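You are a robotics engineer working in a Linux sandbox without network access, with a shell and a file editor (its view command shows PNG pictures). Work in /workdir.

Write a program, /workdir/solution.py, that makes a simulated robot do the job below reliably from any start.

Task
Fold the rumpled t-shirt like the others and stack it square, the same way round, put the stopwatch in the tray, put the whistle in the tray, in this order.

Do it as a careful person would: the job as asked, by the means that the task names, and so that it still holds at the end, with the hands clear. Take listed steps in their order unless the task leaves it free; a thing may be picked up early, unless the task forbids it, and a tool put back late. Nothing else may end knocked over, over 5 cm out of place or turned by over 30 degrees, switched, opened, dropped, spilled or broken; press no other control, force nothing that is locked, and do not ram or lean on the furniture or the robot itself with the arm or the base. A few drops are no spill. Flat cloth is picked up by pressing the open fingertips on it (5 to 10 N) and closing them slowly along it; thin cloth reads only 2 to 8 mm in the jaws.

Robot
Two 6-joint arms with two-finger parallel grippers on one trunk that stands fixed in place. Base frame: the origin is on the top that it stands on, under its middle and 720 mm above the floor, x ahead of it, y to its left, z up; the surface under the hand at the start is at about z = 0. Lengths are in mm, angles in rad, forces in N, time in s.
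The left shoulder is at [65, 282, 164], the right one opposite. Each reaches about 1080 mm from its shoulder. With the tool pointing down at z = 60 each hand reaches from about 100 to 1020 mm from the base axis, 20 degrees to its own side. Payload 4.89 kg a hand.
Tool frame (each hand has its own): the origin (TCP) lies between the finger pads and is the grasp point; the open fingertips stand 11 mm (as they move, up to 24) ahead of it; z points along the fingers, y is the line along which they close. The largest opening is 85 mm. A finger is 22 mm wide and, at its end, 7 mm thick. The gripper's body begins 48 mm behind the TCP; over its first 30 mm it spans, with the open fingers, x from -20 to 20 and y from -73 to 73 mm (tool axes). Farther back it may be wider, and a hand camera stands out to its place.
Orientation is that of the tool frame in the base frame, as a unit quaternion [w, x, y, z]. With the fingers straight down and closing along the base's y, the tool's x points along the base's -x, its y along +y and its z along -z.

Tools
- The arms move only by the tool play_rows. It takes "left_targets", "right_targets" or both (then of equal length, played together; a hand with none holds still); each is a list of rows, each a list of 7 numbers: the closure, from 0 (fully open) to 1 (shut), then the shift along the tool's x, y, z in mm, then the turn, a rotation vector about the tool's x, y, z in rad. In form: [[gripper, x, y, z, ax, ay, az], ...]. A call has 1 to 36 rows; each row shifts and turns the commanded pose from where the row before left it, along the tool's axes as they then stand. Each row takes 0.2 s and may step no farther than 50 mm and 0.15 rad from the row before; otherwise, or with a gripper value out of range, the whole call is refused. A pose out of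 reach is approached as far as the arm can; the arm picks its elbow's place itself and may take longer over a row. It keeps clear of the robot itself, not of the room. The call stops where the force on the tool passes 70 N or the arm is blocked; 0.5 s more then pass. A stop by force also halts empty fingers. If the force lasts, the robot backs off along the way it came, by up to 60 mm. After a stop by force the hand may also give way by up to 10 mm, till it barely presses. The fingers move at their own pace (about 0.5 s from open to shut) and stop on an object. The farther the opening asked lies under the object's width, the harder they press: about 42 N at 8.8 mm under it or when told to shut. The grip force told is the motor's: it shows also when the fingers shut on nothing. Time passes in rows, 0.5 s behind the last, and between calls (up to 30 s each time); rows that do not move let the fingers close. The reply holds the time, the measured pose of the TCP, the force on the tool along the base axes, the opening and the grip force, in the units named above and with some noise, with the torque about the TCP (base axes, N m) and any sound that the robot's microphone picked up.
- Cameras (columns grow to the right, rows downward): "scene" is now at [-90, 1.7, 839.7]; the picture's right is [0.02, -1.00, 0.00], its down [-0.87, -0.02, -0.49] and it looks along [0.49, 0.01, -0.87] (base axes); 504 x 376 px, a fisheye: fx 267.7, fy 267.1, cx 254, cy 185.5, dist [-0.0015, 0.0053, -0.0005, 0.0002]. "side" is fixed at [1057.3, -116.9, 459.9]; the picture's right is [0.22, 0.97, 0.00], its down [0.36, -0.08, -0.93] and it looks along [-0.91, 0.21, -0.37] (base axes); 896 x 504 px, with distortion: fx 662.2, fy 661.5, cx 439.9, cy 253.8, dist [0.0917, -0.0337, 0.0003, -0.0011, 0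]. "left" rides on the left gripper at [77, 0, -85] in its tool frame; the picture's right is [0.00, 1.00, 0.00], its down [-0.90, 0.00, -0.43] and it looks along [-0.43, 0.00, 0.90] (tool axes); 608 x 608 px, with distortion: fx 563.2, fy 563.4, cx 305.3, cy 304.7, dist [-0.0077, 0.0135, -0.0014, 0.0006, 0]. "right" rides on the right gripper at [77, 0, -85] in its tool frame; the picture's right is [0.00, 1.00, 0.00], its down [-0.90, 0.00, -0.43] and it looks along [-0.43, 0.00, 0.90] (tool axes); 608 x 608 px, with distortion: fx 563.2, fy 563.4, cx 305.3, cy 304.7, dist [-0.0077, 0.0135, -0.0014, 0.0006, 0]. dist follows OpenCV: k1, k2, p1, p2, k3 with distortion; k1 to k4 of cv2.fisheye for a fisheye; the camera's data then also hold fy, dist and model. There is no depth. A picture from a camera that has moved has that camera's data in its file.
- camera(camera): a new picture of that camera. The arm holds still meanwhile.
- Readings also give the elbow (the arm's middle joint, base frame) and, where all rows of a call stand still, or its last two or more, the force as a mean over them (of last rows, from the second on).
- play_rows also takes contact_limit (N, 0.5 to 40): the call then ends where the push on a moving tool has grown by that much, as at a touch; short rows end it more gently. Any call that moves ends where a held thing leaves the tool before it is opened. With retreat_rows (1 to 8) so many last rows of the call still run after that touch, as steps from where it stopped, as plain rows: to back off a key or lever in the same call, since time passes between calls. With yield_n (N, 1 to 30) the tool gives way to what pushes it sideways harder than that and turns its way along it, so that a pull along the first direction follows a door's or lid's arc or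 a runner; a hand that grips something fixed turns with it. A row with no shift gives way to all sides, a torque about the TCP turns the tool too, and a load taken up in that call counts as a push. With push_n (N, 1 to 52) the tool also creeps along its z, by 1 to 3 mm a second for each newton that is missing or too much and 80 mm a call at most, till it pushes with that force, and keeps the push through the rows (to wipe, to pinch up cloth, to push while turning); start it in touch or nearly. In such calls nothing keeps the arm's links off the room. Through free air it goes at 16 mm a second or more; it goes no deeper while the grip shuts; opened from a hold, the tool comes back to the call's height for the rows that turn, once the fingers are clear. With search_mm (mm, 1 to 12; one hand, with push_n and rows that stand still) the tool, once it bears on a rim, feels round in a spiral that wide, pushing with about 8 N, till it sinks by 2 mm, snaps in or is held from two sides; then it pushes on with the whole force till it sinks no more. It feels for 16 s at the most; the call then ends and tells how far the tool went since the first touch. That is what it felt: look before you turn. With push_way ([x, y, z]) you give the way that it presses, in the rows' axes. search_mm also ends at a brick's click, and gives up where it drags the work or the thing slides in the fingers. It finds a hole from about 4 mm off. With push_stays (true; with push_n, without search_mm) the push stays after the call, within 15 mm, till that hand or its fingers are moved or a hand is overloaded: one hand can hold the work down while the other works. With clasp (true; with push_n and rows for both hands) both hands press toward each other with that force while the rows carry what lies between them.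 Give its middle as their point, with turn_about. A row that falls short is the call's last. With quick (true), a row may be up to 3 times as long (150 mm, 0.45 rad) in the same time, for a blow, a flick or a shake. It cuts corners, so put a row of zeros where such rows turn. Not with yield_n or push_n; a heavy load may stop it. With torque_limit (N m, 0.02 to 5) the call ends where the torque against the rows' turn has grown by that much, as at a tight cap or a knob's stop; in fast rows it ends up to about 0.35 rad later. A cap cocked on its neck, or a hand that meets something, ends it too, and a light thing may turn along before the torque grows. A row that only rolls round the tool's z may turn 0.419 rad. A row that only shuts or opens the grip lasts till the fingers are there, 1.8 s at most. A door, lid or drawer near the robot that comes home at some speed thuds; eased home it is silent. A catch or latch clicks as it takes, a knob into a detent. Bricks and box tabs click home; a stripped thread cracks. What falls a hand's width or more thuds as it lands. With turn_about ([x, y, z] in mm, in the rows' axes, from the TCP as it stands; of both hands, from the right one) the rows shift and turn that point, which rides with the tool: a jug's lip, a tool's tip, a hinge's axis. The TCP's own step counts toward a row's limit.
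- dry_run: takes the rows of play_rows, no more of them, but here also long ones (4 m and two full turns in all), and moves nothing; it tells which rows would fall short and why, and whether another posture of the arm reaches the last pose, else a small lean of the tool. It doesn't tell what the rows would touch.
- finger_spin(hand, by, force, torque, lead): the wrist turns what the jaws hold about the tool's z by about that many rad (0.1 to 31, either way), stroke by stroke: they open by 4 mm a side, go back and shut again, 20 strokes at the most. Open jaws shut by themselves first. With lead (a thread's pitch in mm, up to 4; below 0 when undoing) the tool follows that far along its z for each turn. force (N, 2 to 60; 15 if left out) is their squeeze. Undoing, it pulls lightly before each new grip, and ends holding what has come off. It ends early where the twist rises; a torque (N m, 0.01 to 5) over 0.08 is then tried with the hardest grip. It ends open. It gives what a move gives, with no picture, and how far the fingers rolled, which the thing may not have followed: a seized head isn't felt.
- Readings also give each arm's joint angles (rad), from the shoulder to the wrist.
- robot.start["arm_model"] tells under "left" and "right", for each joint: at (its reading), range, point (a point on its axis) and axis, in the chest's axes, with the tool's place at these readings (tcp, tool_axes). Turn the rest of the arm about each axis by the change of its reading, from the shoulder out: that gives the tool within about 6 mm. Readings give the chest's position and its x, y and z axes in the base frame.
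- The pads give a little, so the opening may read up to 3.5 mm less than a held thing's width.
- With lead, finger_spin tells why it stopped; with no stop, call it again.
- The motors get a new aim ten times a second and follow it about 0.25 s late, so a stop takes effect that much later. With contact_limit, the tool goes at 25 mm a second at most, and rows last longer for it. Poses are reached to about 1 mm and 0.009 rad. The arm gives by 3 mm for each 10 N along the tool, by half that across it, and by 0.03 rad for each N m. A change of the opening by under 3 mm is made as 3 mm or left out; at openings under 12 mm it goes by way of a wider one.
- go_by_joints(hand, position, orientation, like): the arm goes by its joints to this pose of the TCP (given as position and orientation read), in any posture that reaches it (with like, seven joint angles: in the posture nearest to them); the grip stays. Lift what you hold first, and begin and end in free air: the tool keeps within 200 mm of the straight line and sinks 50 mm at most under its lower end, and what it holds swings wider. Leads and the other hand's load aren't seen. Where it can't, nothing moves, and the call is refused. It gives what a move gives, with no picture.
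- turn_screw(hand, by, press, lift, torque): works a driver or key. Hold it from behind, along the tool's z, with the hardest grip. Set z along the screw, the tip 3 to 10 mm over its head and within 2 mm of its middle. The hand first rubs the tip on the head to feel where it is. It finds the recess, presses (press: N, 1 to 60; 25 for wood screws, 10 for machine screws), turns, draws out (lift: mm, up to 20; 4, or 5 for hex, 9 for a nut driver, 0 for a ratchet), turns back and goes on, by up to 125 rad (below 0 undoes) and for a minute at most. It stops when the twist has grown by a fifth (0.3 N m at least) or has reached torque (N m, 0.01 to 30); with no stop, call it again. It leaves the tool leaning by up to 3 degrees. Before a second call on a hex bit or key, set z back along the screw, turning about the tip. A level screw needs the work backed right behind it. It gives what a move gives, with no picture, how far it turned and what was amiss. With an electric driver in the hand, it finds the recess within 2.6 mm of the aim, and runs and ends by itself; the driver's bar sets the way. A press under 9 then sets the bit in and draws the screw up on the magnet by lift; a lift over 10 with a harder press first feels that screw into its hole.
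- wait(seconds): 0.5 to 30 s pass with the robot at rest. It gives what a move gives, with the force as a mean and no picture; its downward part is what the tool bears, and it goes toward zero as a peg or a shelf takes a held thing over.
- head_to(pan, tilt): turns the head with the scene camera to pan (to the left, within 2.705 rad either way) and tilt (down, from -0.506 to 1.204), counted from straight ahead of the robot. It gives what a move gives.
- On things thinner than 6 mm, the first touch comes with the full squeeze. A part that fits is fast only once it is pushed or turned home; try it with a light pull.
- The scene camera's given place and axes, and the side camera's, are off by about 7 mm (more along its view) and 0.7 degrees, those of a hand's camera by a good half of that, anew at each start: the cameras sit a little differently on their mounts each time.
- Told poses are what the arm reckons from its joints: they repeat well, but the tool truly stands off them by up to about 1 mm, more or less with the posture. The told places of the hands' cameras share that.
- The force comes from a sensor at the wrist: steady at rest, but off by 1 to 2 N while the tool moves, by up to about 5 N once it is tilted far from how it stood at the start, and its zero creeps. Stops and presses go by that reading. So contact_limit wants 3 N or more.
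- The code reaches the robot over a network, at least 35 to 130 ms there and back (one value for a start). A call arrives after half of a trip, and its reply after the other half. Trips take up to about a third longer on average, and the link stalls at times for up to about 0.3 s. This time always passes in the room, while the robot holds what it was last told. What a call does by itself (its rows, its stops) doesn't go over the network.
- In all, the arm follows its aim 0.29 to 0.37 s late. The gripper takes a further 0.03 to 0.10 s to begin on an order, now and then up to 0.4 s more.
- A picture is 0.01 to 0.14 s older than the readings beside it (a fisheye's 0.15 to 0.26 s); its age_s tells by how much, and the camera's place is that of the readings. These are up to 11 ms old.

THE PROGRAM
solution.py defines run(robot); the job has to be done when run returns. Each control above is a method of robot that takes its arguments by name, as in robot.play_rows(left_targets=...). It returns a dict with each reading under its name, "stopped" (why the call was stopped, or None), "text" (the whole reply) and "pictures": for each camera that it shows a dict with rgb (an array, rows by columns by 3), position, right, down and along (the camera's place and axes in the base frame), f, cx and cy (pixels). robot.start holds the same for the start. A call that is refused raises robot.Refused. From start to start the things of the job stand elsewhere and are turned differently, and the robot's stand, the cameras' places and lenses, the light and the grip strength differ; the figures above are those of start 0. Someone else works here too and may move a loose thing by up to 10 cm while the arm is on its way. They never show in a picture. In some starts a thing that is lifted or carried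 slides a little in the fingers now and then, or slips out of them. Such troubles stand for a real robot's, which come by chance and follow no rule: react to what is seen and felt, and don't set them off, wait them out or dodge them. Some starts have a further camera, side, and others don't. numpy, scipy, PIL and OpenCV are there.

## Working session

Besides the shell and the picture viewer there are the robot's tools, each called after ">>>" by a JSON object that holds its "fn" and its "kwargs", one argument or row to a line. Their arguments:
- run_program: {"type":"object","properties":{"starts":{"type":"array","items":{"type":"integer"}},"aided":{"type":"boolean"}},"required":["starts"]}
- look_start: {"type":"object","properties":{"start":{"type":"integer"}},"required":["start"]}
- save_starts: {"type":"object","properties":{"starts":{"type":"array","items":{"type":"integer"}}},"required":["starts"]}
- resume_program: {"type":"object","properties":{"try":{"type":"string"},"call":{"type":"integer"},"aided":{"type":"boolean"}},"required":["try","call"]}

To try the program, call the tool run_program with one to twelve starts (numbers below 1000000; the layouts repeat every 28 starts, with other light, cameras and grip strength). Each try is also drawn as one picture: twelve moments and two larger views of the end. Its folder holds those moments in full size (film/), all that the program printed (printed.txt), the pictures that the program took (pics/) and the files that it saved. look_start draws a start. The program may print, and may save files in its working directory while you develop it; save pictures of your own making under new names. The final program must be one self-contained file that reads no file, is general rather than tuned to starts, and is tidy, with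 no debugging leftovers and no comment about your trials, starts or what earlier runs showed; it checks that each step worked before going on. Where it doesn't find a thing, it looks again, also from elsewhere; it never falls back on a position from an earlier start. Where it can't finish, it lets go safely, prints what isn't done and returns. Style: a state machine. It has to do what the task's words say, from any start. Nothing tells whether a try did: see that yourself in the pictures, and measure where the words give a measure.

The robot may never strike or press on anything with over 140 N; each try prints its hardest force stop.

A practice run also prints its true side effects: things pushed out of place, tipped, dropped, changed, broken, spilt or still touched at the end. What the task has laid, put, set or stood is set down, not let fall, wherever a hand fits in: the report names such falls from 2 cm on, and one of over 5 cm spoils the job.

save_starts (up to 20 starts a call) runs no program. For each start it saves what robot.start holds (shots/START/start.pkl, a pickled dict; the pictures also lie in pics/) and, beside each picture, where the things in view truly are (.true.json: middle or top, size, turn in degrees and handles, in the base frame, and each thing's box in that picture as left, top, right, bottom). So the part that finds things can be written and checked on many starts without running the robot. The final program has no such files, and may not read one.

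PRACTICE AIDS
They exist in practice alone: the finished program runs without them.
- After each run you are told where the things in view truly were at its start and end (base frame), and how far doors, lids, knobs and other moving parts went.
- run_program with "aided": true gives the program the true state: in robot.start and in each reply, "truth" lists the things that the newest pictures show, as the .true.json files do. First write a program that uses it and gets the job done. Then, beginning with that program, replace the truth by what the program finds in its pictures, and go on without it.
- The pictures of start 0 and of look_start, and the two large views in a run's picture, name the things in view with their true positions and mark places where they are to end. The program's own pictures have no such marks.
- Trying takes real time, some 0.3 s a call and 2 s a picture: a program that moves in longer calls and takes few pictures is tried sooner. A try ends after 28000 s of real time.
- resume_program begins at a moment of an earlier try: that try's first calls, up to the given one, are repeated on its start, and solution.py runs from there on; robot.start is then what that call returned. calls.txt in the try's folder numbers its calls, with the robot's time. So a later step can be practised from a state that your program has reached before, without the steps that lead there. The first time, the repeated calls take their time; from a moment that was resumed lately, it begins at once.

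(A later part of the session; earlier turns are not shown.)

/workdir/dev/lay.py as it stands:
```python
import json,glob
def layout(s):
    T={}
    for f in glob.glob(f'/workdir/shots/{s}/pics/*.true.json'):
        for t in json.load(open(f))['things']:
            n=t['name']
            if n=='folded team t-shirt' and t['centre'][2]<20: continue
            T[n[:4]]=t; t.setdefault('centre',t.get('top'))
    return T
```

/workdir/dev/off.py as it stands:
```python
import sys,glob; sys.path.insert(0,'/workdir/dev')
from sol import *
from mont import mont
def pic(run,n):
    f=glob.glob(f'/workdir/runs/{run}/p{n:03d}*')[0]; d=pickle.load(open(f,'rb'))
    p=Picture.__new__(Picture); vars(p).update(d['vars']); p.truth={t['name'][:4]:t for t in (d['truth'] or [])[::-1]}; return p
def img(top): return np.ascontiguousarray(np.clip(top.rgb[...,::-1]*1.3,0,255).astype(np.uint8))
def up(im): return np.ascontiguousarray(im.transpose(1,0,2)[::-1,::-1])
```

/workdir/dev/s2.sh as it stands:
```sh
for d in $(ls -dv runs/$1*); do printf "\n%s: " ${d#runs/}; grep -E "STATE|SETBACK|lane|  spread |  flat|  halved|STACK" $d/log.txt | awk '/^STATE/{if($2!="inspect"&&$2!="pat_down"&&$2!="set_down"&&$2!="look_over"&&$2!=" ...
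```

```bash
cd /workdir; sh dev/s2.sh 037 | sed 's/halved [^s]*stack/stack/'; python3 dev/m.py 037 | cut -c1-140; grep -l CRASH runs/037*/log.txt; grep -h -A1 "edge right" runs/037*/log.txt | grep plan | awk '{printf "%s ",$(NF-2)}'; python3 dev/st.py 037
```

```text
037_start200: lane -244 (0.21) hang_out@8 (0.74) spread@68 top (1.03) halve@101   stack@128 check_stack@179   STACK [-132, -110] [118, 108] logo [2, -0] -3 fill 0 pick_up@188 pick_up@217 
037_start205: lane -302 (0.21) hang_out@9 (0.72) spread@68 top (1.03) halve@103   stack@126 check_stack@176   STACK [-128, -110] [126, 101] logo [17, -1] -2 fill 0 pick_up@185 pick_up@217 
037_start208: lane -381 (0.21) hang_out@8 (0.67) spread@62 top (0.99) halve@100   stack@125 check_stack@175   STACK [-135, -99] [118, 115] logo [21, -9] -1 fill 0 pick_up@184 pick_up@218 
037_start213: lane -333 (0.21) hang_out@8 (0.7) spread@62 top (0.99) halve@99   stack@128 check_stack@180   STACK [-130, -105] [128, 113] logo [34, -1] 2 fill 0 pick_up@191 pick_up@224 
037_start215: lane -314 (0.22) hang_out@9 (0.66) spread@68 top (1.02) halve@101   stack@125 check_stack@176   STACK [-132, -110] [124, 107] logo [9, -5] -3 fill 0 pick_up@184 pick_up@213 
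037_start217: lane -354 (0.2) hang_out@8 (0.7) spread@67 top (0.95) halve@100   stack@126 check_stack@179   STACK [-138, -110] [119, 113] logo [12, -4] -2 fill 0 pick_up@191 pick_up@216 
037_start219: lane -370 (0.21) hang_out@11 (0.67) spread@71 top (1.02) halve@104   stack@132 check_stack@186   STACK [-126, -100] [125, 105] logo [16, -5] -0 fill 0 pick_up@196 pick_up@225 
037_start220: lane -321 (0.21) hang_out@15 (0.67) spread@78 top (0.99) halve@109   stack@131 check_stack@183   STACK [-129, -105] [121, 111] logo [13, -2] -1 fill 0 pick_up@192 pick_up@218 
037_start222: lane -348 (0.21) hang_out@9 (0.68) spread@65 top (0.96) halve@100   stack@127 check_stack@173   STACK [-135, -97] [119, 108] logo [3, -8] 0 fill 0 pick_up@182 pick_up@212 
037_start236: lane -372 (0.21) hang_out@8   halved [68, 34, -9, -14, -28] [243, 239, 240, 243, 245] turn -32 -33 (0.56) spread@57 top (0.97) halve@91   stack@114 check_stack@164   STACK [-132, -102] [122, 113] logo [18, -11] -5 fill 0 pick_up@174 pick_up@206 
037_start241: lane -332 (0.21) hang_out@10 (0.68) spread@69 top (1.04) halve@101   stack@130 check_stack@183   STACK [-138, -98] [119, 114] logo [13, 8] 1 fill 0 pick_up@193 !stopped in row 5 (left hand): the held thing left ! pick_up@213 pick_up@248 
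037_start247: lane -370 (0.21) hang_out@8 (0.69) spread@67 top (1.0) halve@101   stack@127 check_stack@179   STACK [-126, -98] [122, 114] logo [15, -1] -0 fill 0 pick_up@191 pick_up@221 
37_start200 ['-1'] corners [[-116, -110], [-107, 106], [114, -107], [109, 87]] neck [-123, 6] hem [[-102, -31], [-94, 24]] mid [1, -5] z 78.
37_start205 ['-1'] corners [[-117, -98], [-114, 94], [122, -102], [122, 94]] neck [-106, 5] hem [[-111, -43], [-96, 16]] mid [14, -2] z 74.0
37_start208 ['1'] corners [[-135, -76], [-124, 117], [106, -86], [118, 104]] neck [-112, -8] hem [[-120, 17], [-117, 91]] mid [3, 13] z 78.0
37_start213 ['1'] corners [[-130, -98], [-124, 112], [125, -89], [127, 103]] neck [-92, -10] hem [[-124, -36], [-111, 49]] mid [12, 7] z 68.
37_start215 ['-1'] corners [[-106, -109], [-97, 100], [127, -108], [124, 95]] neck [-113, -2] hem [[-93, -25], [-91, 26]] mid [14, -6] z 70.
37_start217 ['1'] corners [[-120, -104], [-120, 105], [112, -94], [115, 98]] neck [-121, 3] hem [[-113, -27], [-118, 61]] mid [0, 3] z 70.0 
37_start219 ['1'] corners [[-119, -91], [-111, 98], [121, -94], [120, 103]] neck [-116, -1] hem [[-102, -3], [-102, 28]] mid [9, 3] z 71.0 e
37_start220 ['1'] corners [[-125, -98], [-116, 101], [114, -90], [119, 96]] neck [-115, 1] hem [[-118, -26], [-108, 33]] mid [3, 2] z 69.0 e
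37_start222 ['1'] corners [[-120, -100], [-111, 107], [116, -96], [113, 100]] neck [-125, -8] hem [[-92, 0], [-113, 57]] mid [2, 5] z 69.0 e
37_start236 ['1'] corners [[-126, -92], [-125, 106], [109, -86], [119, 104]] neck [-112, -5] hem [[-123, -7], [-124, 61]] mid [2, 7] z 70.0 
37_start241 ['1'] corners [[-132, -84], [-124, 109], [108, -85], [115, 102]] neck [-131, 6] hem [[-122, -4], [-113, 46]] mid [-4, 10] z 80.0
37_start247 ['1'] corners [[-113, -90], [-115, 108], [120, -79], [121, 106]] neck [-115, -3] hem [[-105, -9], [-110, 52]] mid [5, 10] z 72.0
20.51 14.7 25.12 18.85 17.37 18.26 25.01 19.1 15.01 21.82 19.17 22.26 
```

View /workdir/v/a.png

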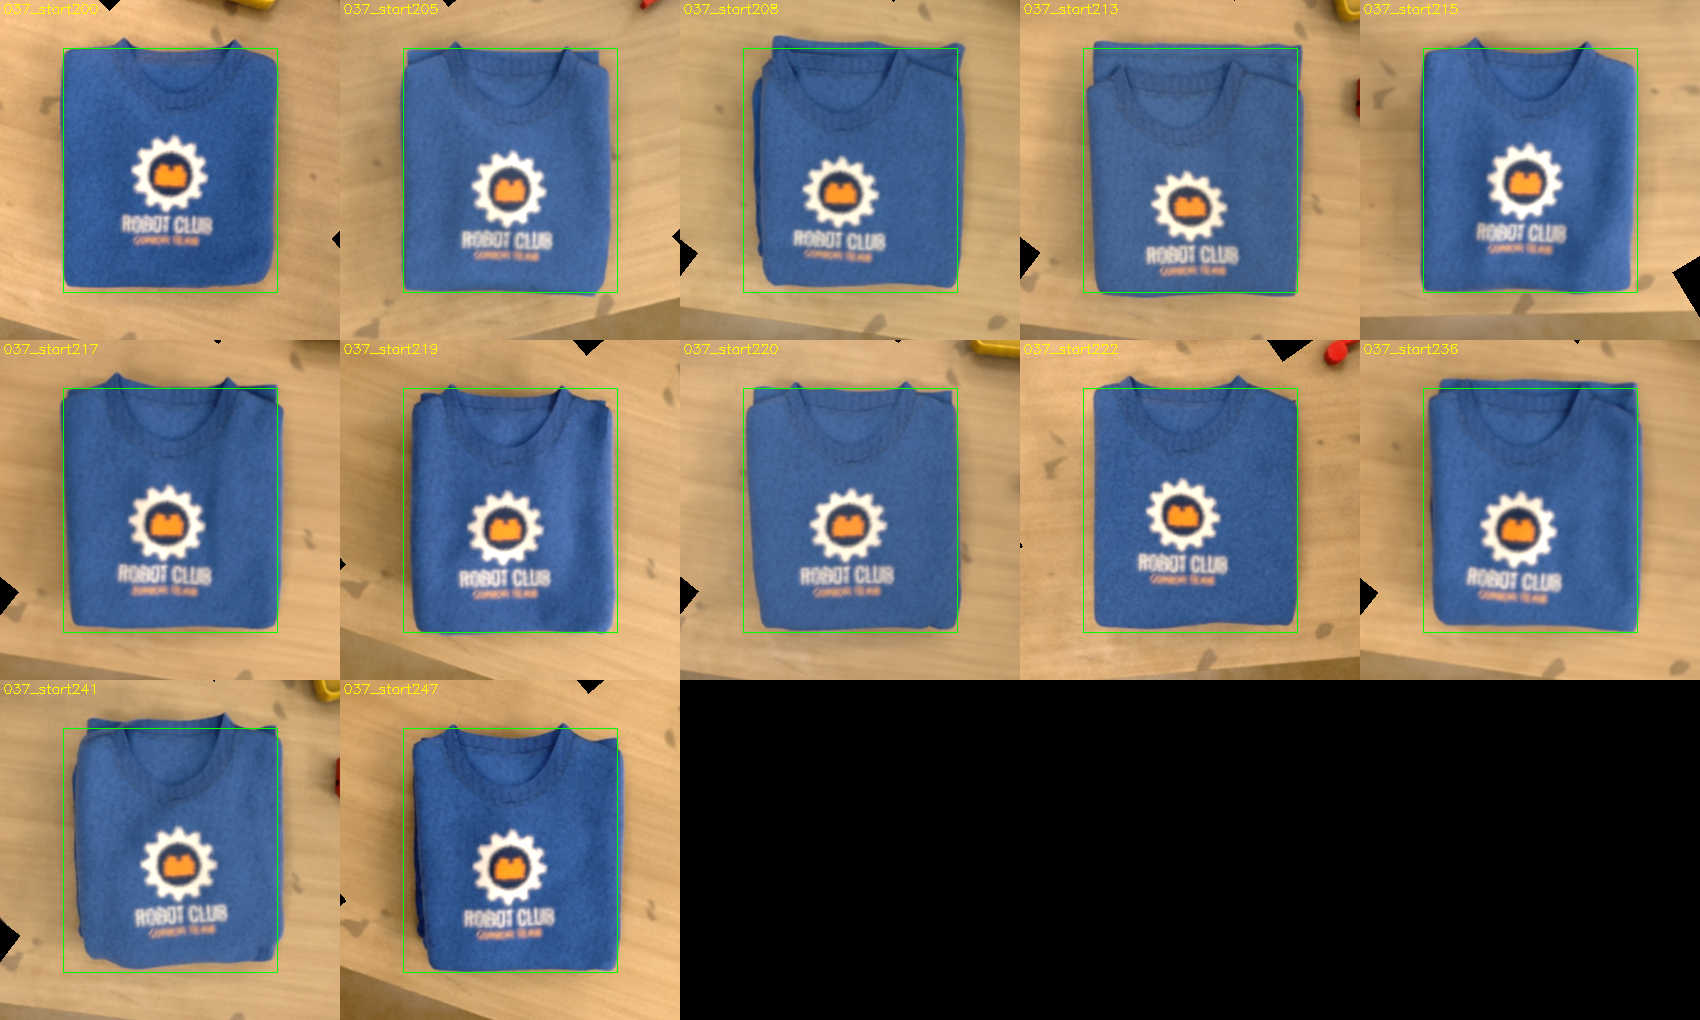

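```bash
cd /workdir && wc -l src/*.py && cat src/p6_job.py
```

```text
   68 src/p0_head.py
  228 src/p1_kin.py
  193 src/p2_arms.py
  287 src/p3_vision.py
  174 src/p4_shirt.py
  315 src/p5_skills.py
  424 src/p6_job.py
   20 src/p9_dev.py
 1709 total

# ---------------------------------------------------------------- the job

# For each state: how often it may be entered, and the state that follows a setback in it.
STATES = {
    "survey": (3, "survey"),
    "inspect": (30, "inspect"),
    "hang_out": (7, "inspect"),
    "spread": (16, "inspect"),
    "halve": (8, "inspect"),
    "stack": (5, "inspect"),
    "pat_down": (5, "check_stack"),
    "check_stack": (8, "check_stack"),
    "unstack": (3, "inspect"),
    "look_over": (16, "look_over"),
    "pick_up": (12, "look_over"),
    "set_down": (12, "look_over"),
}


class Job:
    """A state machine: each state does one step, checks it and names the state that follows."""

    def __init__(self, robot):
        self.arms = Arms(robot)
        self.senses = Senses(robot, self.arms)
        self.cloth = Cloth(self.arms)
        self.entered = Counter()
        self.undone = ["t-shirt"] + [item.name for item in ITEMS]
        self.side = self.table_side = self.lane = self.collar_way = None
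        self.pile = self.shirt = self.halved = self.shirt_area = None
        self.spreads, self.trailed, self.folded = [], False, False
        self.tray = self.item = self.thing = self.obstacles = self.move = None
        self.last_seen, self.biases = {}, {item: Counter() for item in ITEMS}

    def run(self):
        state = "survey"
        while state != "done" and self.entered[state] < STATES[state][0]:
            self.entered[state] += 1
            STATE[0] = state  #DEV
            note("STATE", state, self.arms.reading["time"])  #DEV
            if self.arms.reading["time"] > LIMIT and "t-shirt" in self.undone and state in ("hang_out", "spread", "unstack"): break  #DEV
            try:
                state = getattr(self, state)()
            except (Setback, ValueError, IndexError, cv2.error, self.arms.robot.Refused) as setback:
                if not isinstance(setback, Setback): note("CRASH", __import__("traceback").format_exc())  #DEV
                note("SETBACK", setback)  #DEV
                print(f"Setback in {state}: {setback}")
                self.let_go()
                if isinstance(setback, Cramped):
                    self.withdraw()
                state = STATES[state][1]
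        self.withdraw()
        for name in self.undone:
            print("Not done: the", name, "isn't neatly on its pile" if name == "t-shirt" else "isn't in the tray")

    def withdraw(self):
        """Takes both hands to rest, together or else one after the other."""
        for hands in (HANDS, ["left"], ["right"], HANDS):
            with contextlib.suppress(Setback):
                self.arms.travel({hand: self.resting_aim(hand) for hand in hands}, alone=True)
                if hands == HANDS:
                    return

    def resting_aim(self, hand):
        """An arm whose shoulder hangs over the pile swings far out, to get it off the shirt."""
        over_pile = self.pile and norm((SHOULDER * MIRROR[hand])[:2] - self.pile.centre) < 300
        return self.arms.resting_aims(hand)[-1 if over_pile else 2]

    def let_go(self):
        """Sets down whatever the hands hold, opens them and lifts them clear."""
        arms = self.arms
        shut = [hand for hand in HANDS if arms.aim[hand][2] == 0]
        for _ in range(3 if shut else 0):
            with contextlib.suppress(Setback):
                if self.item:
                    self.put_back(shut[0])
                else:
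                    self.lower_cloth(shut)
                break
        for hand in HANDS:
            if arms.aim[hand][0][2] < TRAVEL_HEIGHT or hand in shut:
                gap, back = min(WIDE, arms.opening(hand) + 20), -arms.aim[hand][1][:, 2]
                with contextlib.suppress(Setback):
                    arms.move(*(arms.shifted([hand], distance * back, gap) for distance in (1, 2, 4, 100)))

    def put_back(self, hand):
        """Takes a small thing that is still in the hand back to where it lay."""
        arms, poses = self.arms, self.move.poses
        self.last_seen[self.item] = arms.aim[hand][0][:2]
        if arms.opening(hand) > 2:
            self.last_seen[self.item] = poses[0][0][:2]
            reached = np.argmin([norm(place - arms.aim[hand][0]) for place, _ in poses[:-1]])
            if reached:
                arms.move(*({hand: pose} for pose in poses[reached:0:-1]), speed=30)
                arms.move({hand: poses[0]}, contact_limit=5.0)

    def lower_cloth(self, hands):
        """Brings cloth that hangs from a hand down over the lane."""
        arms = self.arms
        holding = [hand for hand in hands if arms.opening(hand) > 0.8 and arms.aim[hand][0][2] > 90]
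        if holding:
            places = np.array([arms.aim[hand][0] for hand in hands])
            shift = at_height(self.lane_point(0.5) - places.mean(0)[:2], 0)
            self.shirt_area = rectangle(self.lane_point(0.5), 0, 450, 560)
            arms.move(*(arms.shifted(hands, shift + rise * UP) for rise in (60, 70 - places[:, 2].min())), speed=36)
            for hand in holding:
                arms.move(arms.shifted([hand], (65 - arms.aim[hand][0][2]) * UP))

    # -------- finding the shirt

    def survey(self):
        """Finds the pile and the heap, and picks a free lane of the table beside the pile to work in."""
        self.pile = self.senses.locate("pile", find_pile, 300, 30)
        middle = next(self.senses.sightings(self.loose_cloth, 15, None, 1), None)
        if middle is None:
            raise Setback("the shirt wasn't found")
        self.side = 1 if middle[1] > self.pile.centre[1] else -1
        self.arms.rest(3)
        top = self.senses.overview()
        self.table_side = find_table_side(top.pictures[0], self.side) or max(500, self.side * middle[1] + 450)
        Postures.wall = self.side, self.table_side + 85
        things = [self.pile] + [finder(top) for finder in (find_tray, find_stopwatch, find_whistle)]
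        points = np.vstack([thing.outline for thing in things if thing and self.side * (thing.centre - middle)[1] < 0])
        needed = self.side * points[:, 1] + np.where(points[:, 0] > LANE_START + 30, 300, 265)
        out = needed[points[:, 0] > LANE_START - 65].max(initial=min(190, self.table_side - 430))
        self.lane = self.side * min(out, self.table_side - 290)
        self.collar_way = 180 if abs(wrap(self.pile.angle)) < 90 else 0
        self.shirt_area = rectangle(middle, 0, 320, 320)
        note("  lane", self.lane, "edge", self.senses.table_edge, "side", self.table_side, VAR)  #DEV
        return "inspect"

    def lane_point(self, share, aside=0.0):
        """A point in the lane, from its near end (0) to its far end (1), so far away from the pile."""
        far = self.senses.table_edge - (70 if self.senses.adjoined else 25)
        return np.array([LANE_START + share * (far - LANE_START), self.lane + self.side * aside])

    def laying(self, ahead, depth, span, margin=0.0):
        """A laying in the lane that keeps off any adjoining table."""
        if ahead == 0:
            end = self.lane_point(1) - (margin, 0)
        elif ahead == 180:
            beyond = self.lane_point(1)[0] + (20 if self.senses.adjoined else 95)
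            end = np.array([min(LANE_START + margin, beyond - depth - 20), self.lane])
        else:
            end = self.lane_point(0.5) + (depth / 2 - 10) * unit(ahead)
        return Laying(end + (0, self.side * margin), ahead, depth, span)

    def loose_cloth(self, top):
        off_pile = top.distance_to(top.inside(self.pile.outline)) > 14
        blobs = top.blobs(morph(top.blue() & off_pile, cv2.MORPH_OPEN, 5 / top.step), 6000)
        return next((blob for blob in blobs if self.is_on_table(blob.points.mean(0))), None)

    def is_on_table(self, point):
        return point[0] < self.senses.table_edge and (self.table_side is None or self.side * point[1] < self.table_side)

    def look_at_shirt(self, z=7):
        """The shirt as it lies off the pile, or None."""
        elsewhere = (rectangle(place, 0, 450, 450) for place in self.senses.sightings(self.loose_cloth, z, None, 1))
        for area in itertools.chain([self.shirt_area], elsewhere):
            top = self.senses.view(area, z)
            blob = self.loose_cloth(top)
            if blob:
                break
        else:
            return None
        for _ in range(2):
            hidden = blob.cut_off()
            if len(hidden) * top.step < 25:
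                break
            self.senses.view(rectangle((hidden.min(0) + hidden.max(0)) / 2, 0, *(np.ptp(hidden, axis=0) + 200)), z, top)
            blob = self.loose_cloth(top) or blob
        self.shirt_area = rectangle(blob.centre, blob.angle, blob.length + 30, blob.width + 30)
        return Shirt(blob)

    def inspect(self):
        """Looks at how far the shirt has come and picks the next step."""
        self.shirt = shirt = self.look_at_shirt()
        if shirt is None:
            return "check_stack" if self.entered["stack"] else "survey"
        draw(self.shirt, self.senses)  #DEV
        self.halved = shirt.as_halved(leeway=3 * (self.entered["halve"] - 1))
        if self.halved:
            truth(self, "halved")  #DEV
            return "stack"
        turned = abs(wrap(shirt.placement.angle + 180 - self.collar_way))
        if shirt.lies_open(leeway=np.clip(self.entered["spread"] - 1, 0, 2)) and turned < 115:
            return "halve"
        if self.folded or len(self.spreads) > 3:
            return "hang_out"
        if shirt.blob.area < 0.36 * SHIRT_AREA or shirt.match < (0.15 if shirt.logo else 0.25):
            return "hang_out"
        return "spread"

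    def clear_of_pile(self, point):
        """The point, or the nearest one on the shirt where the fingers won't land on the pile."""
        points = np.vstack([point, self.shirt.blob.points[::3]])
        clear = points[cKDTree(self.pile.points[::3]).query(points)[0] > 38]
        return clear[np.argmin(norm(clear - point))] if len(clear) else point

    # -------- opening it out

    def hang_out(self):
        blob = self.shirt.blob
        middle = blob.points.mean(0)
        hull = blob.outline[cv2.convexHull(blob.outline.astype(np.float32), returnPoints=False)[:, 0]]
        tips = [self.clear_of_pile(blob.tip(point, unit(heading(point - middle)))) for point in hull]
        tips.sort(key=lambda tip: self.side * tip[1] if self.trailed else -norm(tip - middle))
        return self.open_out(tips, 0, (*middle, 260))

    def unstack(self):
        frame = Placement(self.pile.centre, self.pile.angle)
        tips = sorted(rectangle(frame.origin, frame.angle, 160, 150)[::2], key=lambda tip: norm(tip - self.lane_point(0)))
        return self.open_out(tips, PILE_TOP + 6, (*(tips[0] + self.lane_point(0)) / 2, 520))

    def open_out(self, tips, z, lifted):
        """Hangs the shirt by the first tip in reach, takes its lowest corner too, and lays it down between the two."""
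        cloth, side = self.cloth, self.side
        self.spreads, self.trailed, self.folded = [], False, False
        first, room = "left" if side > 0 else "right", self.table_side - 90 - side * self.lane
        trail = [Station([(*self.lane_point(0.5, min(aside, room)), height)], twist) for aside, height, twist
                 in ((-215, 680, 70), (-215, 600, 70), (-95, 555, 70), (85, 440, 70), (235, 280, 35), (325, 170, 0))]
        for tip in tips:
            across = wrap(heading(tip - lifted[:2]) + 90, 180)
            stations = [Station([(*tip, z)], across, 0, UPRIGHT), Station([lifted], across * 0.6)]
            way = cloth.plan(stations + trail, {0: (first,)})
            if way.spare > 5:
                break
        cloth.pinch(way, stations[0], 56)
        cloth.carry(way.poses[1:3], speed=48, sway=2)
        self.senses.peek()  #DEV
        cloth.carry(way.poses[3:])

        held = trail[-1].tips[0]
        tail = self.loose_cloth(self.senses.view(rectangle(self.lane_point(0.5, -100), 0, 240, 300), 8, hands=[OTHER[first]]))
        truth(self, "tail")  #DEV
        tip = tail and self.clear_of_pile(tail.tip(self.lane_point(0.5, -215), np.array([0, -side]), 300))
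        if tail is None or norm(tip - held[:2]) < 340:
            self.trailed, self.shirt_area = True, rectangle(self.lane_point(0.5, 150), 0, 300, 480)
            self.arms.move(self.arms.shifted([first], (0, -30 * side, -150)), speed=30)
            raise Setback("the shirt didn't hang by a corner")
        ahead = 180 - self.collar_way
        laying, order = self.laying(ahead, 330, 430, margin=38), -side if ahead else side
        if ahead == 0 and not self.senses.adjoined:
            # In a lane that is far out, the shirt is laid askew so that both arms have room at its top edge.
            skew = np.clip((side * self.lane - 220) / 8, 0, 15)
            laying = laying._replace(end=laying.end + (2.4 * skew, 0), ahead=side * skew)
        stations = [Station([held, (*tip, 0)][::order], ahead, 0, UPRIGHT),
                    pair(self.lane_point(0.5, 38), 270, ahead, 430), pair(laying.start, 390, laying.ahead, 430)]
        holding = {int(order < 0): (first, (way.grips[0][1] + bool(ahead)) % 2)}
        way = cloth.plan(stations + laying._replace(span=520).lowering(), holding)
        note("  tail tip", tip)  #DEV
        cloth.pinch(way, stations[0], 50, only=OTHER[first])
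        cloth.carry(way.poses[1:len(stations)])
        return self.lay(way, cloth.stretch(way, laying, 550))

    def lay(self, way, laying):
        self.senses.peek()  #DEV
        middle = laying.end - unit(laying.ahead) * (laying.depth / 2 - 10)
        self.shirt_area = rectangle(middle, laying.ahead, laying.depth + 70, max(laying.span, 490) + 70)
        self.cloth.lay(way, laying)
        return "inspect"

    def spread(self):
        """Hangs the shirt by the two corners of its clearest edge and lays it out, chest up."""
        cloth, options = self.cloth, []
        for edge in sorted(self.shirt.edges(), key=lambda edge: edge.doubt):
            if FORCE_SIDE and self.entered["spread"] == 1 and edge.name == "top": continue  #DEV
            points = [self.clear_of_pile(point) for point in edge.points]
            aheads = (180, 0) if edge.collar is None else ((self.collar_way + edge.collar) % 360, 90, -90)
            for ahead in aheads:
                doubt = edge.doubt + 10 * (ahead != aheads[0]) + (45 if self.spreads[-1:] == [edge.name] else 5) * self.spreads.count(edge.name)
                if abs(wrap(ahead - edge.toward)) < 125 and all(option[0] > doubt for option in options):
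                    laying = self.laying(ahead, edge.depth, np.clip(norm(points[0] - points[1]), 200, 420))
                    stations = lifting(points, edge.toward, laying.start, edge.depth + 40, ahead, laying.span)
                    way = cloth.plan(stations + laying.lowering())
                    options.append((doubt + way.cost + 100 * (way.spare < -5), edge.name, way, stations, laying))
        options = [option for option in options if option[2].spare > -20]
        if not options:
            return "hang_out"
        _, name, way, stations, laying = min(options, key=lambda option: option[0])
        self.spreads.append(name)
        note("  spread", name, stations[0].tips, "from", stations[0].ahead, "ahead", laying.ahead)  #DEV
        cloth.pinch(way, stations[0], 42)
        cloth.carry(way.poses[1:len(stations)])
        return self.lay(way, cloth.stretch(way, laying, 440))

    # -------- folding it

    def halve(self):
        """Hangs the shirt by the line across its middle and lays it down with the lower half underneath."""
        cloth, shirt, ahead = self.cloth, self.shirt, 180 - self.collar_way
        points = [shirt.waist(side) for side in (1, -1)]
        end = self.lane_point(0.45) + PILE_LENGTH / 2 * unit(ahead)
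        laying = Laying(end, ahead, WAIST + 8, norm(points[0] - points[1]) + 12, -30)
        stations = lifting(points, shirt.placement.angle, laying.start, WAIST + 45, ahead, laying.span)
        way = cloth.plan(stations + laying.lowering())
        cloth.pinch(way, stations[0], 32)
        self.folded = True
        cloth.carry(way.poses[1:len(stations)])
        return self.lay(way, laying)

    def stack(self):
        """Hangs the halved shirt by one fold line and lays it to and fro on the pile, both sides underneath."""
        self.pile = self.senses.locate("pile", find_pile, 300, 30, self.pile.centre)
        cloth, options = self.cloth, [self.stacking(side) for side in (1, -1)]
        way, stations = min(((cloth.plan(stations), stations) for stations in options), key=lambda option: option[0].cost)
        note("  stack from", stations[0].tips, "side", 1 if stations is options[0] else -1)  #DEV
        cloth.pinch(way, stations[0], 42)
        cloth.carry(way.poses[1:6])
        self.senses.peek()  #DEV
        truth(self, "hang")  #DEV
        cloth.carry(way.poses[6:9], speed=28, sway=3)
        cloth.carry(way.poses[9:-2], speed=28, sway=2)
        cloth.release(way)
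        return "pat_down"

    def stacking(self, side):
        """The stations for stacking the shirt by the fold line on this side."""
        flat, top, fold = self.halved
        middle, span = fold / 2 + 11, fold - 66
        pile = Placement.putting(((top + fold) / 2 + 6 - middle, 0), self.pile.centre, self.pile.angle)
        centre, start, ahead = flat.world((middle, side * SIDE_FOLD)), flat.angle + 90 * side, pile.angle + 90 * side
        raised, over = flat.world((middle, -side * 50)), pile.world((0, side * 70))
        before = np.array([max(over[0], LANE_START + 90), over[1]])
        stations = [pair(centre, 0, start, span, 0, UPRIGHT), pair((centre + raised) / 2, 130, start, span, 0, 0.3)]
        stations += [pair(place, z, start + wrap(ahead - start) * turned, span + 4, 0, 0.3) for place, z, turned
                     in ((raised, 350, 0), ((raised + before) / 2, 430, 0.6), (before, 430, 1), (over, 425, 1))]
        course = ((70, 345, 0, 0.3), (-20, 262, 0, 0.3), (-114, 231, 0, 0.5), (-110, 206, 0, 0.5),
                  (-8, 102, -15, 1), (66, 34, -30, 2), (91, 16, -30, 4))
        return and_off(stations + [pair(pile.world((0, side * across)), PILE_TOP + z, ahead, span + 4, *tilt)
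                                   for across, z, *tilt in course])

    def pat_down(self):
        """Flattens the two corners where the folds cross."""
        frame = Placement(self.pile.centre, self.pile.angle)
        for corner in frame.world([(90, -80), (90, 80)]):
            self.cloth.pat(Station([(*corner, PILE_TOP + 6)], frame.angle, 0, UPRIGHT))
        return "check_stack"

    def check_stack(self):
        frame = Placement(self.pile.centre, self.pile.angle)
        top = self.senses.view(rectangle(frame.origin, frame.angle, 360, 340), PILE_TOP + 18)
        truth(self, "end")  #DEV
        self.senses.peek()  #DEV
        if FORCE_UNSTACK and not self.entered["unstack"]: is_neat_stack(top, frame); return "unstack"  #DEV
        if is_neat_stack(top, frame):
            self.undone.remove("t-shirt")
        elif self.entered["unstack"] < 2:
            return "unstack"
        return "look_over"

    # -------- the small things

    def look_over(self):
        """Looks into the tray, and finds the first thing that isn't in it yet."""
        self.tray = self.senses.locate("tray", find_tray, 210, TRAY_RIM, self.tray and self.tray.centre, -self.side)
        frame = Placement(self.tray.centre, self.tray.angle)
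        floor = self.tray.top.at_level(TRAY_FLOOR + 14)
        floor.seen &= floor.inside(rectangle(frame.origin, frame.angle, TRAY_LENGTH, TRAY_WIDTH))
        inside = {item: item.finder(floor) for item in ITEMS}
        missing = [item for item in ITEMS if inside[item] is None]
        self.undone = [name for name in self.undone if name == "t-shirt"] + [item.name for item in missing]
        note("  inside", *[frame.pattern(t.centre) for t in inside.values() if t])  #DEV
        if not missing:
            return "done"
        self.item = item = missing[0]
        self.obstacles = [Box(Placement(self.pile.centre, self.pile.angle), PILE_LENGTH + 6, PILE_WIDTH + 6, PILE_TOP + 32)]
        self.obstacles += [Box(Placement(other.centre, other.angle), other.length, other.width, TRAY_FLOOR + 20)
                           for other in inside.values() if other]
        self.thing = self.senses.locate(item.name, item.finder, 130, item.height / 2, self.last_seen.get(item), -self.side)
        return "pick_up"

    def pick_up(self):
        """Comes down over the thing, looking again on the way, and grips it."""
        arms, item = self.arms, self.item
        self.move = move = plan_move(arms, item, self.thing, self.tray, self.obstacles, self.biases[item])
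        note("  move", move.cost, move.manner, move.grip, move.poses[-1][0])  #DEV
        hand, frame = move.hand, move.poses[0][1]
        place, gap = move.poses[0][0], min(WIDE, move.grip.width + 24)
        self.biases[item][move.manner] += 6
        for distance in LOOKS:
            arms.travel({hand: (place - distance * frame[:, 2], frame, WIDE), OTHER[hand]: move.idle})
            top = TopView(self.thing.centre - 170, self.thing.centre + 170, 1.0, item.height / 2)
            seen = item.finder(top.add(self.senses.picture(hand)))
            self.last_seen[item] = (seen or self.thing).centre
            if seen: note("  seen", seen.centre, seen.angle, seen.length, seen.width, [t["centre"] + [t["yaw"]] for t in self.senses.truth or [] if t["name"] == item.name])  #DEV
            if seen is None or norm(seen.centre - self.thing.centre) > 14 or abs(wrap(seen.angle - self.thing.angle, 180)) > 20:
                raise Setback(f"the {item.name} is no longer where it was")
            place = tool_place(at_height(seen.centre, GRIP_HEIGHT), frame, move.grip.width)
        arms.move({hand: (place - 38 * frame[:, 2], frame, gap)}, {hand: (place - 30 * frame[:, 2], frame, gap)})
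        if arms.move({hand: (place, frame, gap)}, contact_limit=6.0) and norm(arms.aim[hand][0] - place) > 5:
            raise Setback(f"the fingers met something above the {item.name}")
        arms.move(arms.shifted([hand], gap=move.grip.width + 8), arms.shifted([hand], gap=0))
        self.check_grip()
        return "set_down"

    def check_grip(self):
        if not self.move.grip.least < self.arms.opening(self.move.hand) < self.move.grip.width + 8:
            raise Setback(f"the {self.item.name} isn't well in the hand")

    def set_down(self):
        """Carries the thing low to the tray, lowers it till it bears on the floor, and lets go."""
        arms, hand = self.arms, self.move.hand
        _, *way, (place, frame) = self.move.poses
        arms.carry([{hand: pose} for pose in way], speed=30, sway=2)
        self.check_grip()
        top = TopView(self.tray.centre - 170, self.tray.centre + 170, 1.0, TRAY_RIM).add(self.senses.picture(hand))
        note("  tray mismatch", tray_mismatch(top, self.tray))  #DEV
        if tray_mismatch(top, self.tray) > 0.12 * self.entered["set_down"]:
            raise Setback("the tray is no longer where it was")
        touched = arms.move({hand: (place - 3 * UP, frame)}, contact_limit=4.0)
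        note("  touched", touched, arms.aim[hand][0][2] - place[2])  #DEV
        if arms.aim[hand][0][2] > place[2] + 14:
            raise Setback(f"the {self.item.name} met something above the tray's floor")
        gap = min(WIDE, arms.opening(hand) + 13)
        arms.move(arms.shifted([hand], 0.8 * UP * touched), arms.shifted([hand], 0.8 * UP * touched, gap),
                  *(arms.shifted([hand], z * UP, gap) for z in (4, 20, 110)))
        self.last_seen[self.item] = place[:2]
        return "look_over"


def run(robot):
    Job(robot).run()
```

```bash
cd /workdir && cat dev/build.py && cat src/p0_head.py src/p1_kin.py
```

```text
import sys,glob,re
# build.py [final] [extra.py]
final='final' in sys.argv
s=''.join(open(f).read() for f in sorted(glob.glob('/workdir/src/p*.py')))
open('/workdir/dev/sol.py','w').write(s)
if final:
    s=''.join(l for l in s.splitlines(True) if '#DEV' not in l)
for a in sys.argv[1:]:
    if a.endswith('.py'): s+='\n'+open(a).read()
open('/workdir/solution.py','w').write(s.rstrip()+'\n')
compile(s,'s','exec'); print(len(s.splitlines()),'lines')
"""Folds the rumpled t-shirt onto its pile, then puts the stopwatch and the whistle in the tray.

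Lengths are in mm and headings in degrees, in the base frame. A pose is (position, rotation matrix).
"""
import contextlib
import itertools
import math
import pickle  #DEV
import time  #DEV
from collections import Counter, namedtuple

import cv2
import numpy as np
from scipy.spatial import cKDTree
from scipy.spatial.transform import Rotation


class Setback(Exception):
    """A step didn't go as planned."""


class Cramped(Setback):
    """The arms didn't get to where they were sent."""


class NoWay(Cramped):
    """The arms didn't set out, for lack of a free way."""


def note(*a):  #DEV
    with open("log.txt", "a") as f:  #DEV
        print(*[np.round(x, 2).tolist() if isinstance(x, (np.ndarray, float, np.floating)) else x for x in a], file=f)  #DEV
#DEV
#DEV
def unit(angle):
    return np.array([math.cos(math.radians(angle)), math.sin(math.radians(angle))])


def heading(vector):
    return math.degrees(math.atan2(vector[1], vector[0]))


def wrap(angle, period=360):
    return (angle + period / 2) % period - period / 2


def norm(vectors):
    return np.linalg.norm(vectors, axis=-1)


def dot(a, b):
    return (a * b).sum(-1)


def at_height(points, z):
    points = np.asarray(points, float)[..., :2]
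    return np.concatenate([points, np.full(points.shape[:-1] + (1,), float(z))], -1)


def rectangle(centre, angle, length, width):
    """Corners and edge middles of a rectangle whose length lies along the heading `angle`."""
    steps = np.array([(1, 1), (0, 1), (-1, 1), (-1, 0), (-1, -1), (0, -1), (1, -1), (1, 0)])
    return np.asarray(centre) + steps @ np.array([unit(angle) * length / 2, unit(angle + 90) * width / 2])


def turn_between(a, b):
    return Rotation.from_matrix(a.T @ b).as_rotvec()


# ---------------------------------------------------------------- the arms' geometry

HANDS = ("left", "right")
OTHER = {"left": "right", "right": "left"}
MIRROR = {"left": np.array([1.0, -1.0, 1.0]), "right": np.ones(3)}
UP = np.array([0.0, 0.0, 1.0])
SHOULDER = np.array([60.0, -420.0, 164.0])
UPPER_ARM, FOREARM, SIDE_STEP, WRIST, TOOL = 425.0, 392.0, 134.0, 100.0, 242.0
JOINT_RANGE = np.array([[-2.96, 2.96], [-1.65, 1.95], [0.03, 2.86], [-1.15, 4.76], [0.25, 2.9], [-3.05, 3.05]])
LINKS = np.array([[9, 0], [0, 1], [1, 2], [2, 3], [3, 4], [4, 5], [5, 6], [6, 7], [8, 8], [10, 11]])
LINK_RADII = np.array([70.0, 65, 55, 62, 45, 48, 48, 48, 25, 25])
MAST = np.array([[[0.0, 0, 0], [-90, 0, 840]], [[0, 0, 40], [60, 0, 90]]])
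MAST_RADII = np.array([40.0, 20.0])
CAMERA_PLACE = np.array([77.0, 0.0, -85.0])
CAMERA_AXES = np.array([[0, 1, 0], [-0.9026, 0, -0.4305], [-0.4305, 0, 0.9026]])
WIDE, FENCE_HEIGHT = 85.0, 290.0


def swing_axes(swing):
    zero = np.zeros_like(swing)
    return np.stack([np.cos(swing), np.sin(swing), zero], -1), np.stack([-np.sin(swing), np.cos(swing), zero], -1)


def pose_of_joints(hand, joints):
    swing, lift, elbow, bend, side, roll = joints
    out, across = swing_axes(swing)
    pitch = bend - lift - elbow
    wrist = math.cos(pitch) * out + math.sin(pitch) * UP
    z = math.cos(side) * across + math.sin(side) * (math.sin(pitch) * out - math.cos(pitch) * UP)
    x = -math.cos(roll) * wrist - math.sin(roll) * np.cross(z, wrist)
    place = SHOULDER + SIDE_STEP * across + WRIST * wrist + TOOL * z
    for length, angle in ((UPPER_ARM, lift), (FOREARM, lift + elbow)):
        place = place + length * (math.sin(angle) * out + math.cos(angle) * UP)
    x, z = x * MIRROR[hand], z * MIRROR[hand]
    return place * MIRROR[hand], np.stack([x, np.cross(z, x), z], 1)


def resting_pose(hand, swing, roll):
    return pose_of_joints(hand, (swing, -0.05, 1.85, 1.8, math.pi / 2, roll))


def distances(first, second, samples=7):
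    """Distances between the segments (..., n, 2, 3) and the segments (..., m, 2, 3), as (..., n, m)."""
    start = second[..., None, :, 0, :]
    along = second[..., None, :, 1, :] - start
    squared = dot(along, along) + 1e-6
    nearest = np.inf
    for t in np.linspace(0, 1, samples):
        offset = ((1 - t) * first[..., 0, :] + t * first[..., 1, :])[..., None, :] - start
        offset = offset - np.clip(dot(offset, along) / squared, 0, 1)[..., None] * along
        nearest = np.minimum(nearest, dot(offset, offset))
    return np.sqrt(nearest)


class Postures:
    """One arm at many tool poses: its joints, its links, and the mm that it has to spare at each."""

    fence = math.inf  # Beyond this x, the things of another table may stand up to the fence's height.
    wall = (1, math.inf)  # To this side and so far out, a wall may stand.

    def __init__(self, hand, places, frames):
        self.places, self.frames = np.reshape(places, (-1, 3)), np.reshape(frames, (-1, 3, 3))
        place, x, z = (v * MIRROR[hand] for v in (self.places, self.frames[..., 0], self.frames[..., 2]))
        flange = place - TOOL * z
        offset = flange - SHOULDER
        radius = norm(offset[:, :2])
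        swing = np.arctan2(offset[:, 1], offset[:, 0]) - np.arcsin(SIDE_STEP / np.maximum(radius, SIDE_STEP))
        out, across = swing_axes(swing)
        pitch = np.arctan2(dot(z, out), -z[:, 2])
        wrist = np.cos(pitch)[:, None] * out + np.sin(pitch)[:, None] * UP
        knuckle = flange - WRIST * wrist
        far, high = dot(knuckle - SHOULDER, out), knuckle[:, 2] - SHOULDER[2]
        cosine = np.clip((far**2 + high**2 - UPPER_ARM**2 - FOREARM**2) / (2 * UPPER_ARM * FOREARM), -1, 1)
        bend = np.arccos(cosine)
        lift = np.arctan2(far, high) - np.arctan2(FOREARM * np.sin(bend), UPPER_ARM + FOREARM * cosine)
        roll = np.arctan2(dot(np.cross(-wrist, x), z), -dot(wrist, x))
        side = np.arccos(np.clip(dot(z, across), -1, 1))
        self.joints = np.stack([swing, lift, bend, pitch + lift + bend, side, roll], -1)
        elbow = SHOULDER + UPPER_ARM * (np.sin(lift)[:, None] * out + np.cos(lift)[:, None] * UP)
        shoulder, jaw = np.broadcast_to(SHOULDER, place.shape), 45 * np.cross(z, x)
        points = np.stack([shoulder, shoulder + 138 * across, elbow + 138 * across, elbow + 7 * across,
                           knuckle - 127 * across, knuckle, flange, place - 60 * z, place + 77 * x - 95 * z,
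                           shoulder * [1, 1, 0], place - 10 * z + jaw, place - 10 * z - jaw], 1) * MIRROR[hand]
        self.links = points[:, LINKS]
        slack = np.minimum(self.joints - JOINT_RANGE[:, 0], JOINT_RANGE[:, 1] - self.joints).min(1)
        mast = distances(self.links[:, :9], MAST) - LINK_RADII[:9, None] - MAST_RADII
        own = distances(self.links[:, 5:9], self.links[:, :3], 4) - LINK_RADII[5:9, None] - LINK_RADII[:3]
        outer = np.concatenate([points[:, 4:9], place[:, None]], 1)
        beyond = np.maximum(self.fence - outer[..., 0], outer[..., 2] - FENCE_HEIGHT).min(1) - 45
        beside = self.wall[1] - (self.wall[0] * self.links[:, 2:, :, 1] + LINK_RADII[2:, None]).max((1, 2))
        self.spare = np.min([400 * slack - 20, radius - 160, UPPER_ARM + FOREARM - 8 - np.hypot(far, np.maximum(high, 190)),
                             mast.min((1, 2)), own.min((1, 2)) - 45, points[:, 8, 2] - 35, beyond, beside], 0)

    def gaps(self, other, mine=slice(None), theirs=slice(None)):
        """The mm to spare between the two arms, for each pair of their postures."""
        apart = distances(self.links[mine, None, 2:], other.links[None, theirs, 1:])
        return (apart - LINK_RADII[2:, None] - LINK_RADII[1:]).min((2, 3)) - 42


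def postures_at(hand, poses):
    return Postures(hand, [pose[0] for pose in poses], [pose[1] for pose in poses])


def crossing(hand, places):
    """The cost of reaching over to the other arm's side."""
    return np.maximum(0, places[..., 1] * MIRROR[hand][1]) / 120


def finger_frames(ahead, lean, pitch, flipped):
    """Fingers down and closing along `ahead`; their tips pitch toward `ahead` and lean to its left."""
    ahead, lean, pitch = np.broadcast_arrays(ahead, lean, pitch)
    tilt = Rotation.from_euler("ZYX", np.stack([ahead, -pitch, lean], -1), degrees=True)
    return (tilt * Rotation.from_euler("ZY", [90 + 180 * flipped, 180], degrees=True)).as_matrix()


def tool_place(tips, frames, gap):
    """Where the TCP is when the fingertips stand around `tips`, with their lowest edge at its height."""
    reach = math.sqrt(57.15**2 - (gap / 2 - 6)**2) - 32.8
    raised = 9 * np.abs(frames[..., 2, 0]) + (gap / 2 + 7) * np.abs(frames[..., 2, 1])
    return tips + raised[..., None] * UP - reach * frames[..., 2]


# A station on a way: the fingertips of one or two hands, the heading that they close along,
# the pitch that they should have, and how much that pitch matters.
Station = namedtuple("Station", "tips ahead pitch weight", defaults=(0.0, 1.0))
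Way = namedtuple("Way", "grips poses spare cost")
UPRIGHT = 300.0
LEANS, PITCHES = (grid.ravel() for grid in np.meshgrid([-39.0, -26, -13, 0, 13, 26, 39], np.arange(-45.0, 46, 15)))
TILT_CHANGE = ((LEANS[:, None] - LEANS)**2 + (PITCHES[:, None] - PITCHES)**2 / 2) / 900


def crowding(spare):
    return np.maximum(0, 20 - spare) / 8 + np.maximum(0, 2 - spare)


def plan_way(stations, rolls, holding):
    """Picks hands, sides for their cameras and tilts so that the arms have room at all stations.

    `rolls` are the wrists' present angles; `holding` maps a fingertip point's index to a grip
    (hand, flipped) that is given already.
    """
    count = len(stations[0].tips)
    choices = [tuple(zip(hands, flips)) for hands in itertools.permutations(HANDS, count)
               for flips in itertools.product((0, 1), repeat=count)]
    choices = [choice for choice in choices if all(choice[i][:len(grip)] == grip for i, grip in holding.items())]
    tracks = {}
    for index, (hand, flipped) in {entry for choice in choices for entry in enumerate(choice)}:
        track = []
        for station in stations:
            frames = finger_frames(np.broadcast_to(station.ahead, count)[index], LEANS, PITCHES, flipped)
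            postures = Postures(hand, tool_place(np.array(station.tips[index]), frames, 0), frames)
            cost = (LEANS / 30)**2 + station.weight * ((PITCHES - station.pitch) / 30)**2 + crowding(postures.spare)
            if not track:
                cost += 0.3 * np.abs(postures.joints[:, 5] - rolls[hand]) + (count == 1) * crossing(hand, postures.places)
            kept = np.argsort(cost)[:24]
            track.append((postures, kept, cost[kept]))
        tracks[index, (hand, flipped)] = track
    return min((best_tilts(choice, [tracks[entry] for entry in enumerate(choice)]) for choice in choices),
               key=lambda way: way.cost)


def best_tilts(grips, tracks):
    """The cheapest run of tilts along the stations, by dynamic programming."""
    def change(track, k):
        (before, kept_before, _), (after, kept, _) = track[k - 1], track[k]
        jump = np.abs(before.joints[kept_before, None, 5] - after.joints[kept, 5]) > 2.6
        return TILT_CHANGE[np.ix_(kept_before, kept)] + 500 * jump

    paired, idle = len(tracks) == 2, OTHER[grips[0][0]]
    aside = postures_at(idle, [resting_pose(idle, swing, 0) for swing in (0.05, -0.7)])
    totals, gaps = [], []
    for k, station in enumerate(zip(*tracks)):
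        (first, kept, cost), (second, other_kept, other_cost) = station[0], station[-1]
        gaps.append(first.gaps(second, kept, other_kept) if paired else first.gaps(aside, kept).max(1, keepdims=True))
        total = cost[:, None] + crowding(gaps[-1]) + (other_cost if paired else 0)
        if totals:
            reached = (totals[-1][:, None] + change(tracks[0], k)[..., None]).min(0)
            total = total + ((reached[..., None] + change(tracks[1], k)).min(1) if paired else reached)
        totals.append(total)
    poses, spare, onward = [], 200.0, 0
    for k in reversed(range(len(totals))):
        picks = np.unravel_index(np.argmin(totals[k] + onward), totals[k].shape)
        poses.insert(0, {})
        for (hand, _), track, pick in zip(grips, tracks, picks):
            postures, kept, _ = track[k]
            poses[0][hand] = postures.places[kept[pick]], postures.frames[kept[pick]]
            spare = min(spare, postures.spare[kept[pick]], gaps[k][picks])
        if k:
            onward = change(tracks[0], k)[:, picks[0], None] + (change(tracks[1], k)[:, picks[1]] if paired else 0)
    cost = totals[-1].min()
    return Way(grips, poses, spare if cost < 400 else -200.0, cost)


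def in_hand_picture(x, y):
    """Whether these directions (over the distance along the view) are in a hand's picture, beside its open fingers."""
    return (np.abs(x) < 0.52) & (np.abs(y) < 0.52) & ((np.abs(x) < 0.33) | (y < 0.14))


def plan_view(hand, points, present, other, taken):
    """A pose from which the hand's camera sees all the points, near and from above, and its cost.

    It leaves room for the `other` arm in one of its postures, and keeps away from the camera places `taken` before.
    """
    centre = (points.min(0) + points.max(0)) / 2
    nearest = max(230.0, 1.7 * norm(points - centre).max())
    slants = [(0, 0)] + list(itertools.product(range(0, 360, 60), (12, 25, 40)))
    angles = np.array([(way, 180 - slant, roll) for way, slant in slants for roll in range(0, 360, 30)])
    ranges = np.repeat(nearest * np.array([1.0, 1.15, 1.35]), len(angles))
    angles = np.tile(angles, (3, 1))
    cameras = Rotation.from_euler("ZYZ", angles, degrees=True).as_matrix()
    eyes = centre - ranges[:, None] * cameras[..., 2]
    frames = cameras @ CAMERA_AXES
    postures = Postures(hand, eyes - frames @ CAMERA_PLACE, frames)
    local = (points - eyes[:, None]) @ cameras
    rays = np.stack(np.broadcast_arrays(eyes[:, None], points), 2)
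    hidden = (distances(postures.links[:, :5], rays) < LINK_RADII[:5, None] + 10).any(1)
    missed = hidden | ~in_hand_picture(local[..., 0] / local[..., 2], local[..., 1] / local[..., 2])
    travel = np.abs(postures.joints - present.joints).max(1)
    cost = 25 * missed.mean(1) + ((180 - angles[:, 1]) / 16)**2 + 2 * ranges / nearest + 0.8 * travel
    cost += crowding(postures.spare - 10) + np.maximum(0, 125 - postures.places[:, 2]) + crossing(hand, postures.places)
    for eye in taken:
        cost += 12 * (norm(eyes - eye) < 0.3 * nearest)
    kept = np.argsort(cost)[:1500 // len(other.places)]
    cost[kept] += crowding(postures.gaps(other, kept).max(1) - 10)
    best = kept[np.argmin(cost[kept])]
    return (postures.places[best], Rotation.from_matrix(frames[best]).as_matrix()), cost[best]
```

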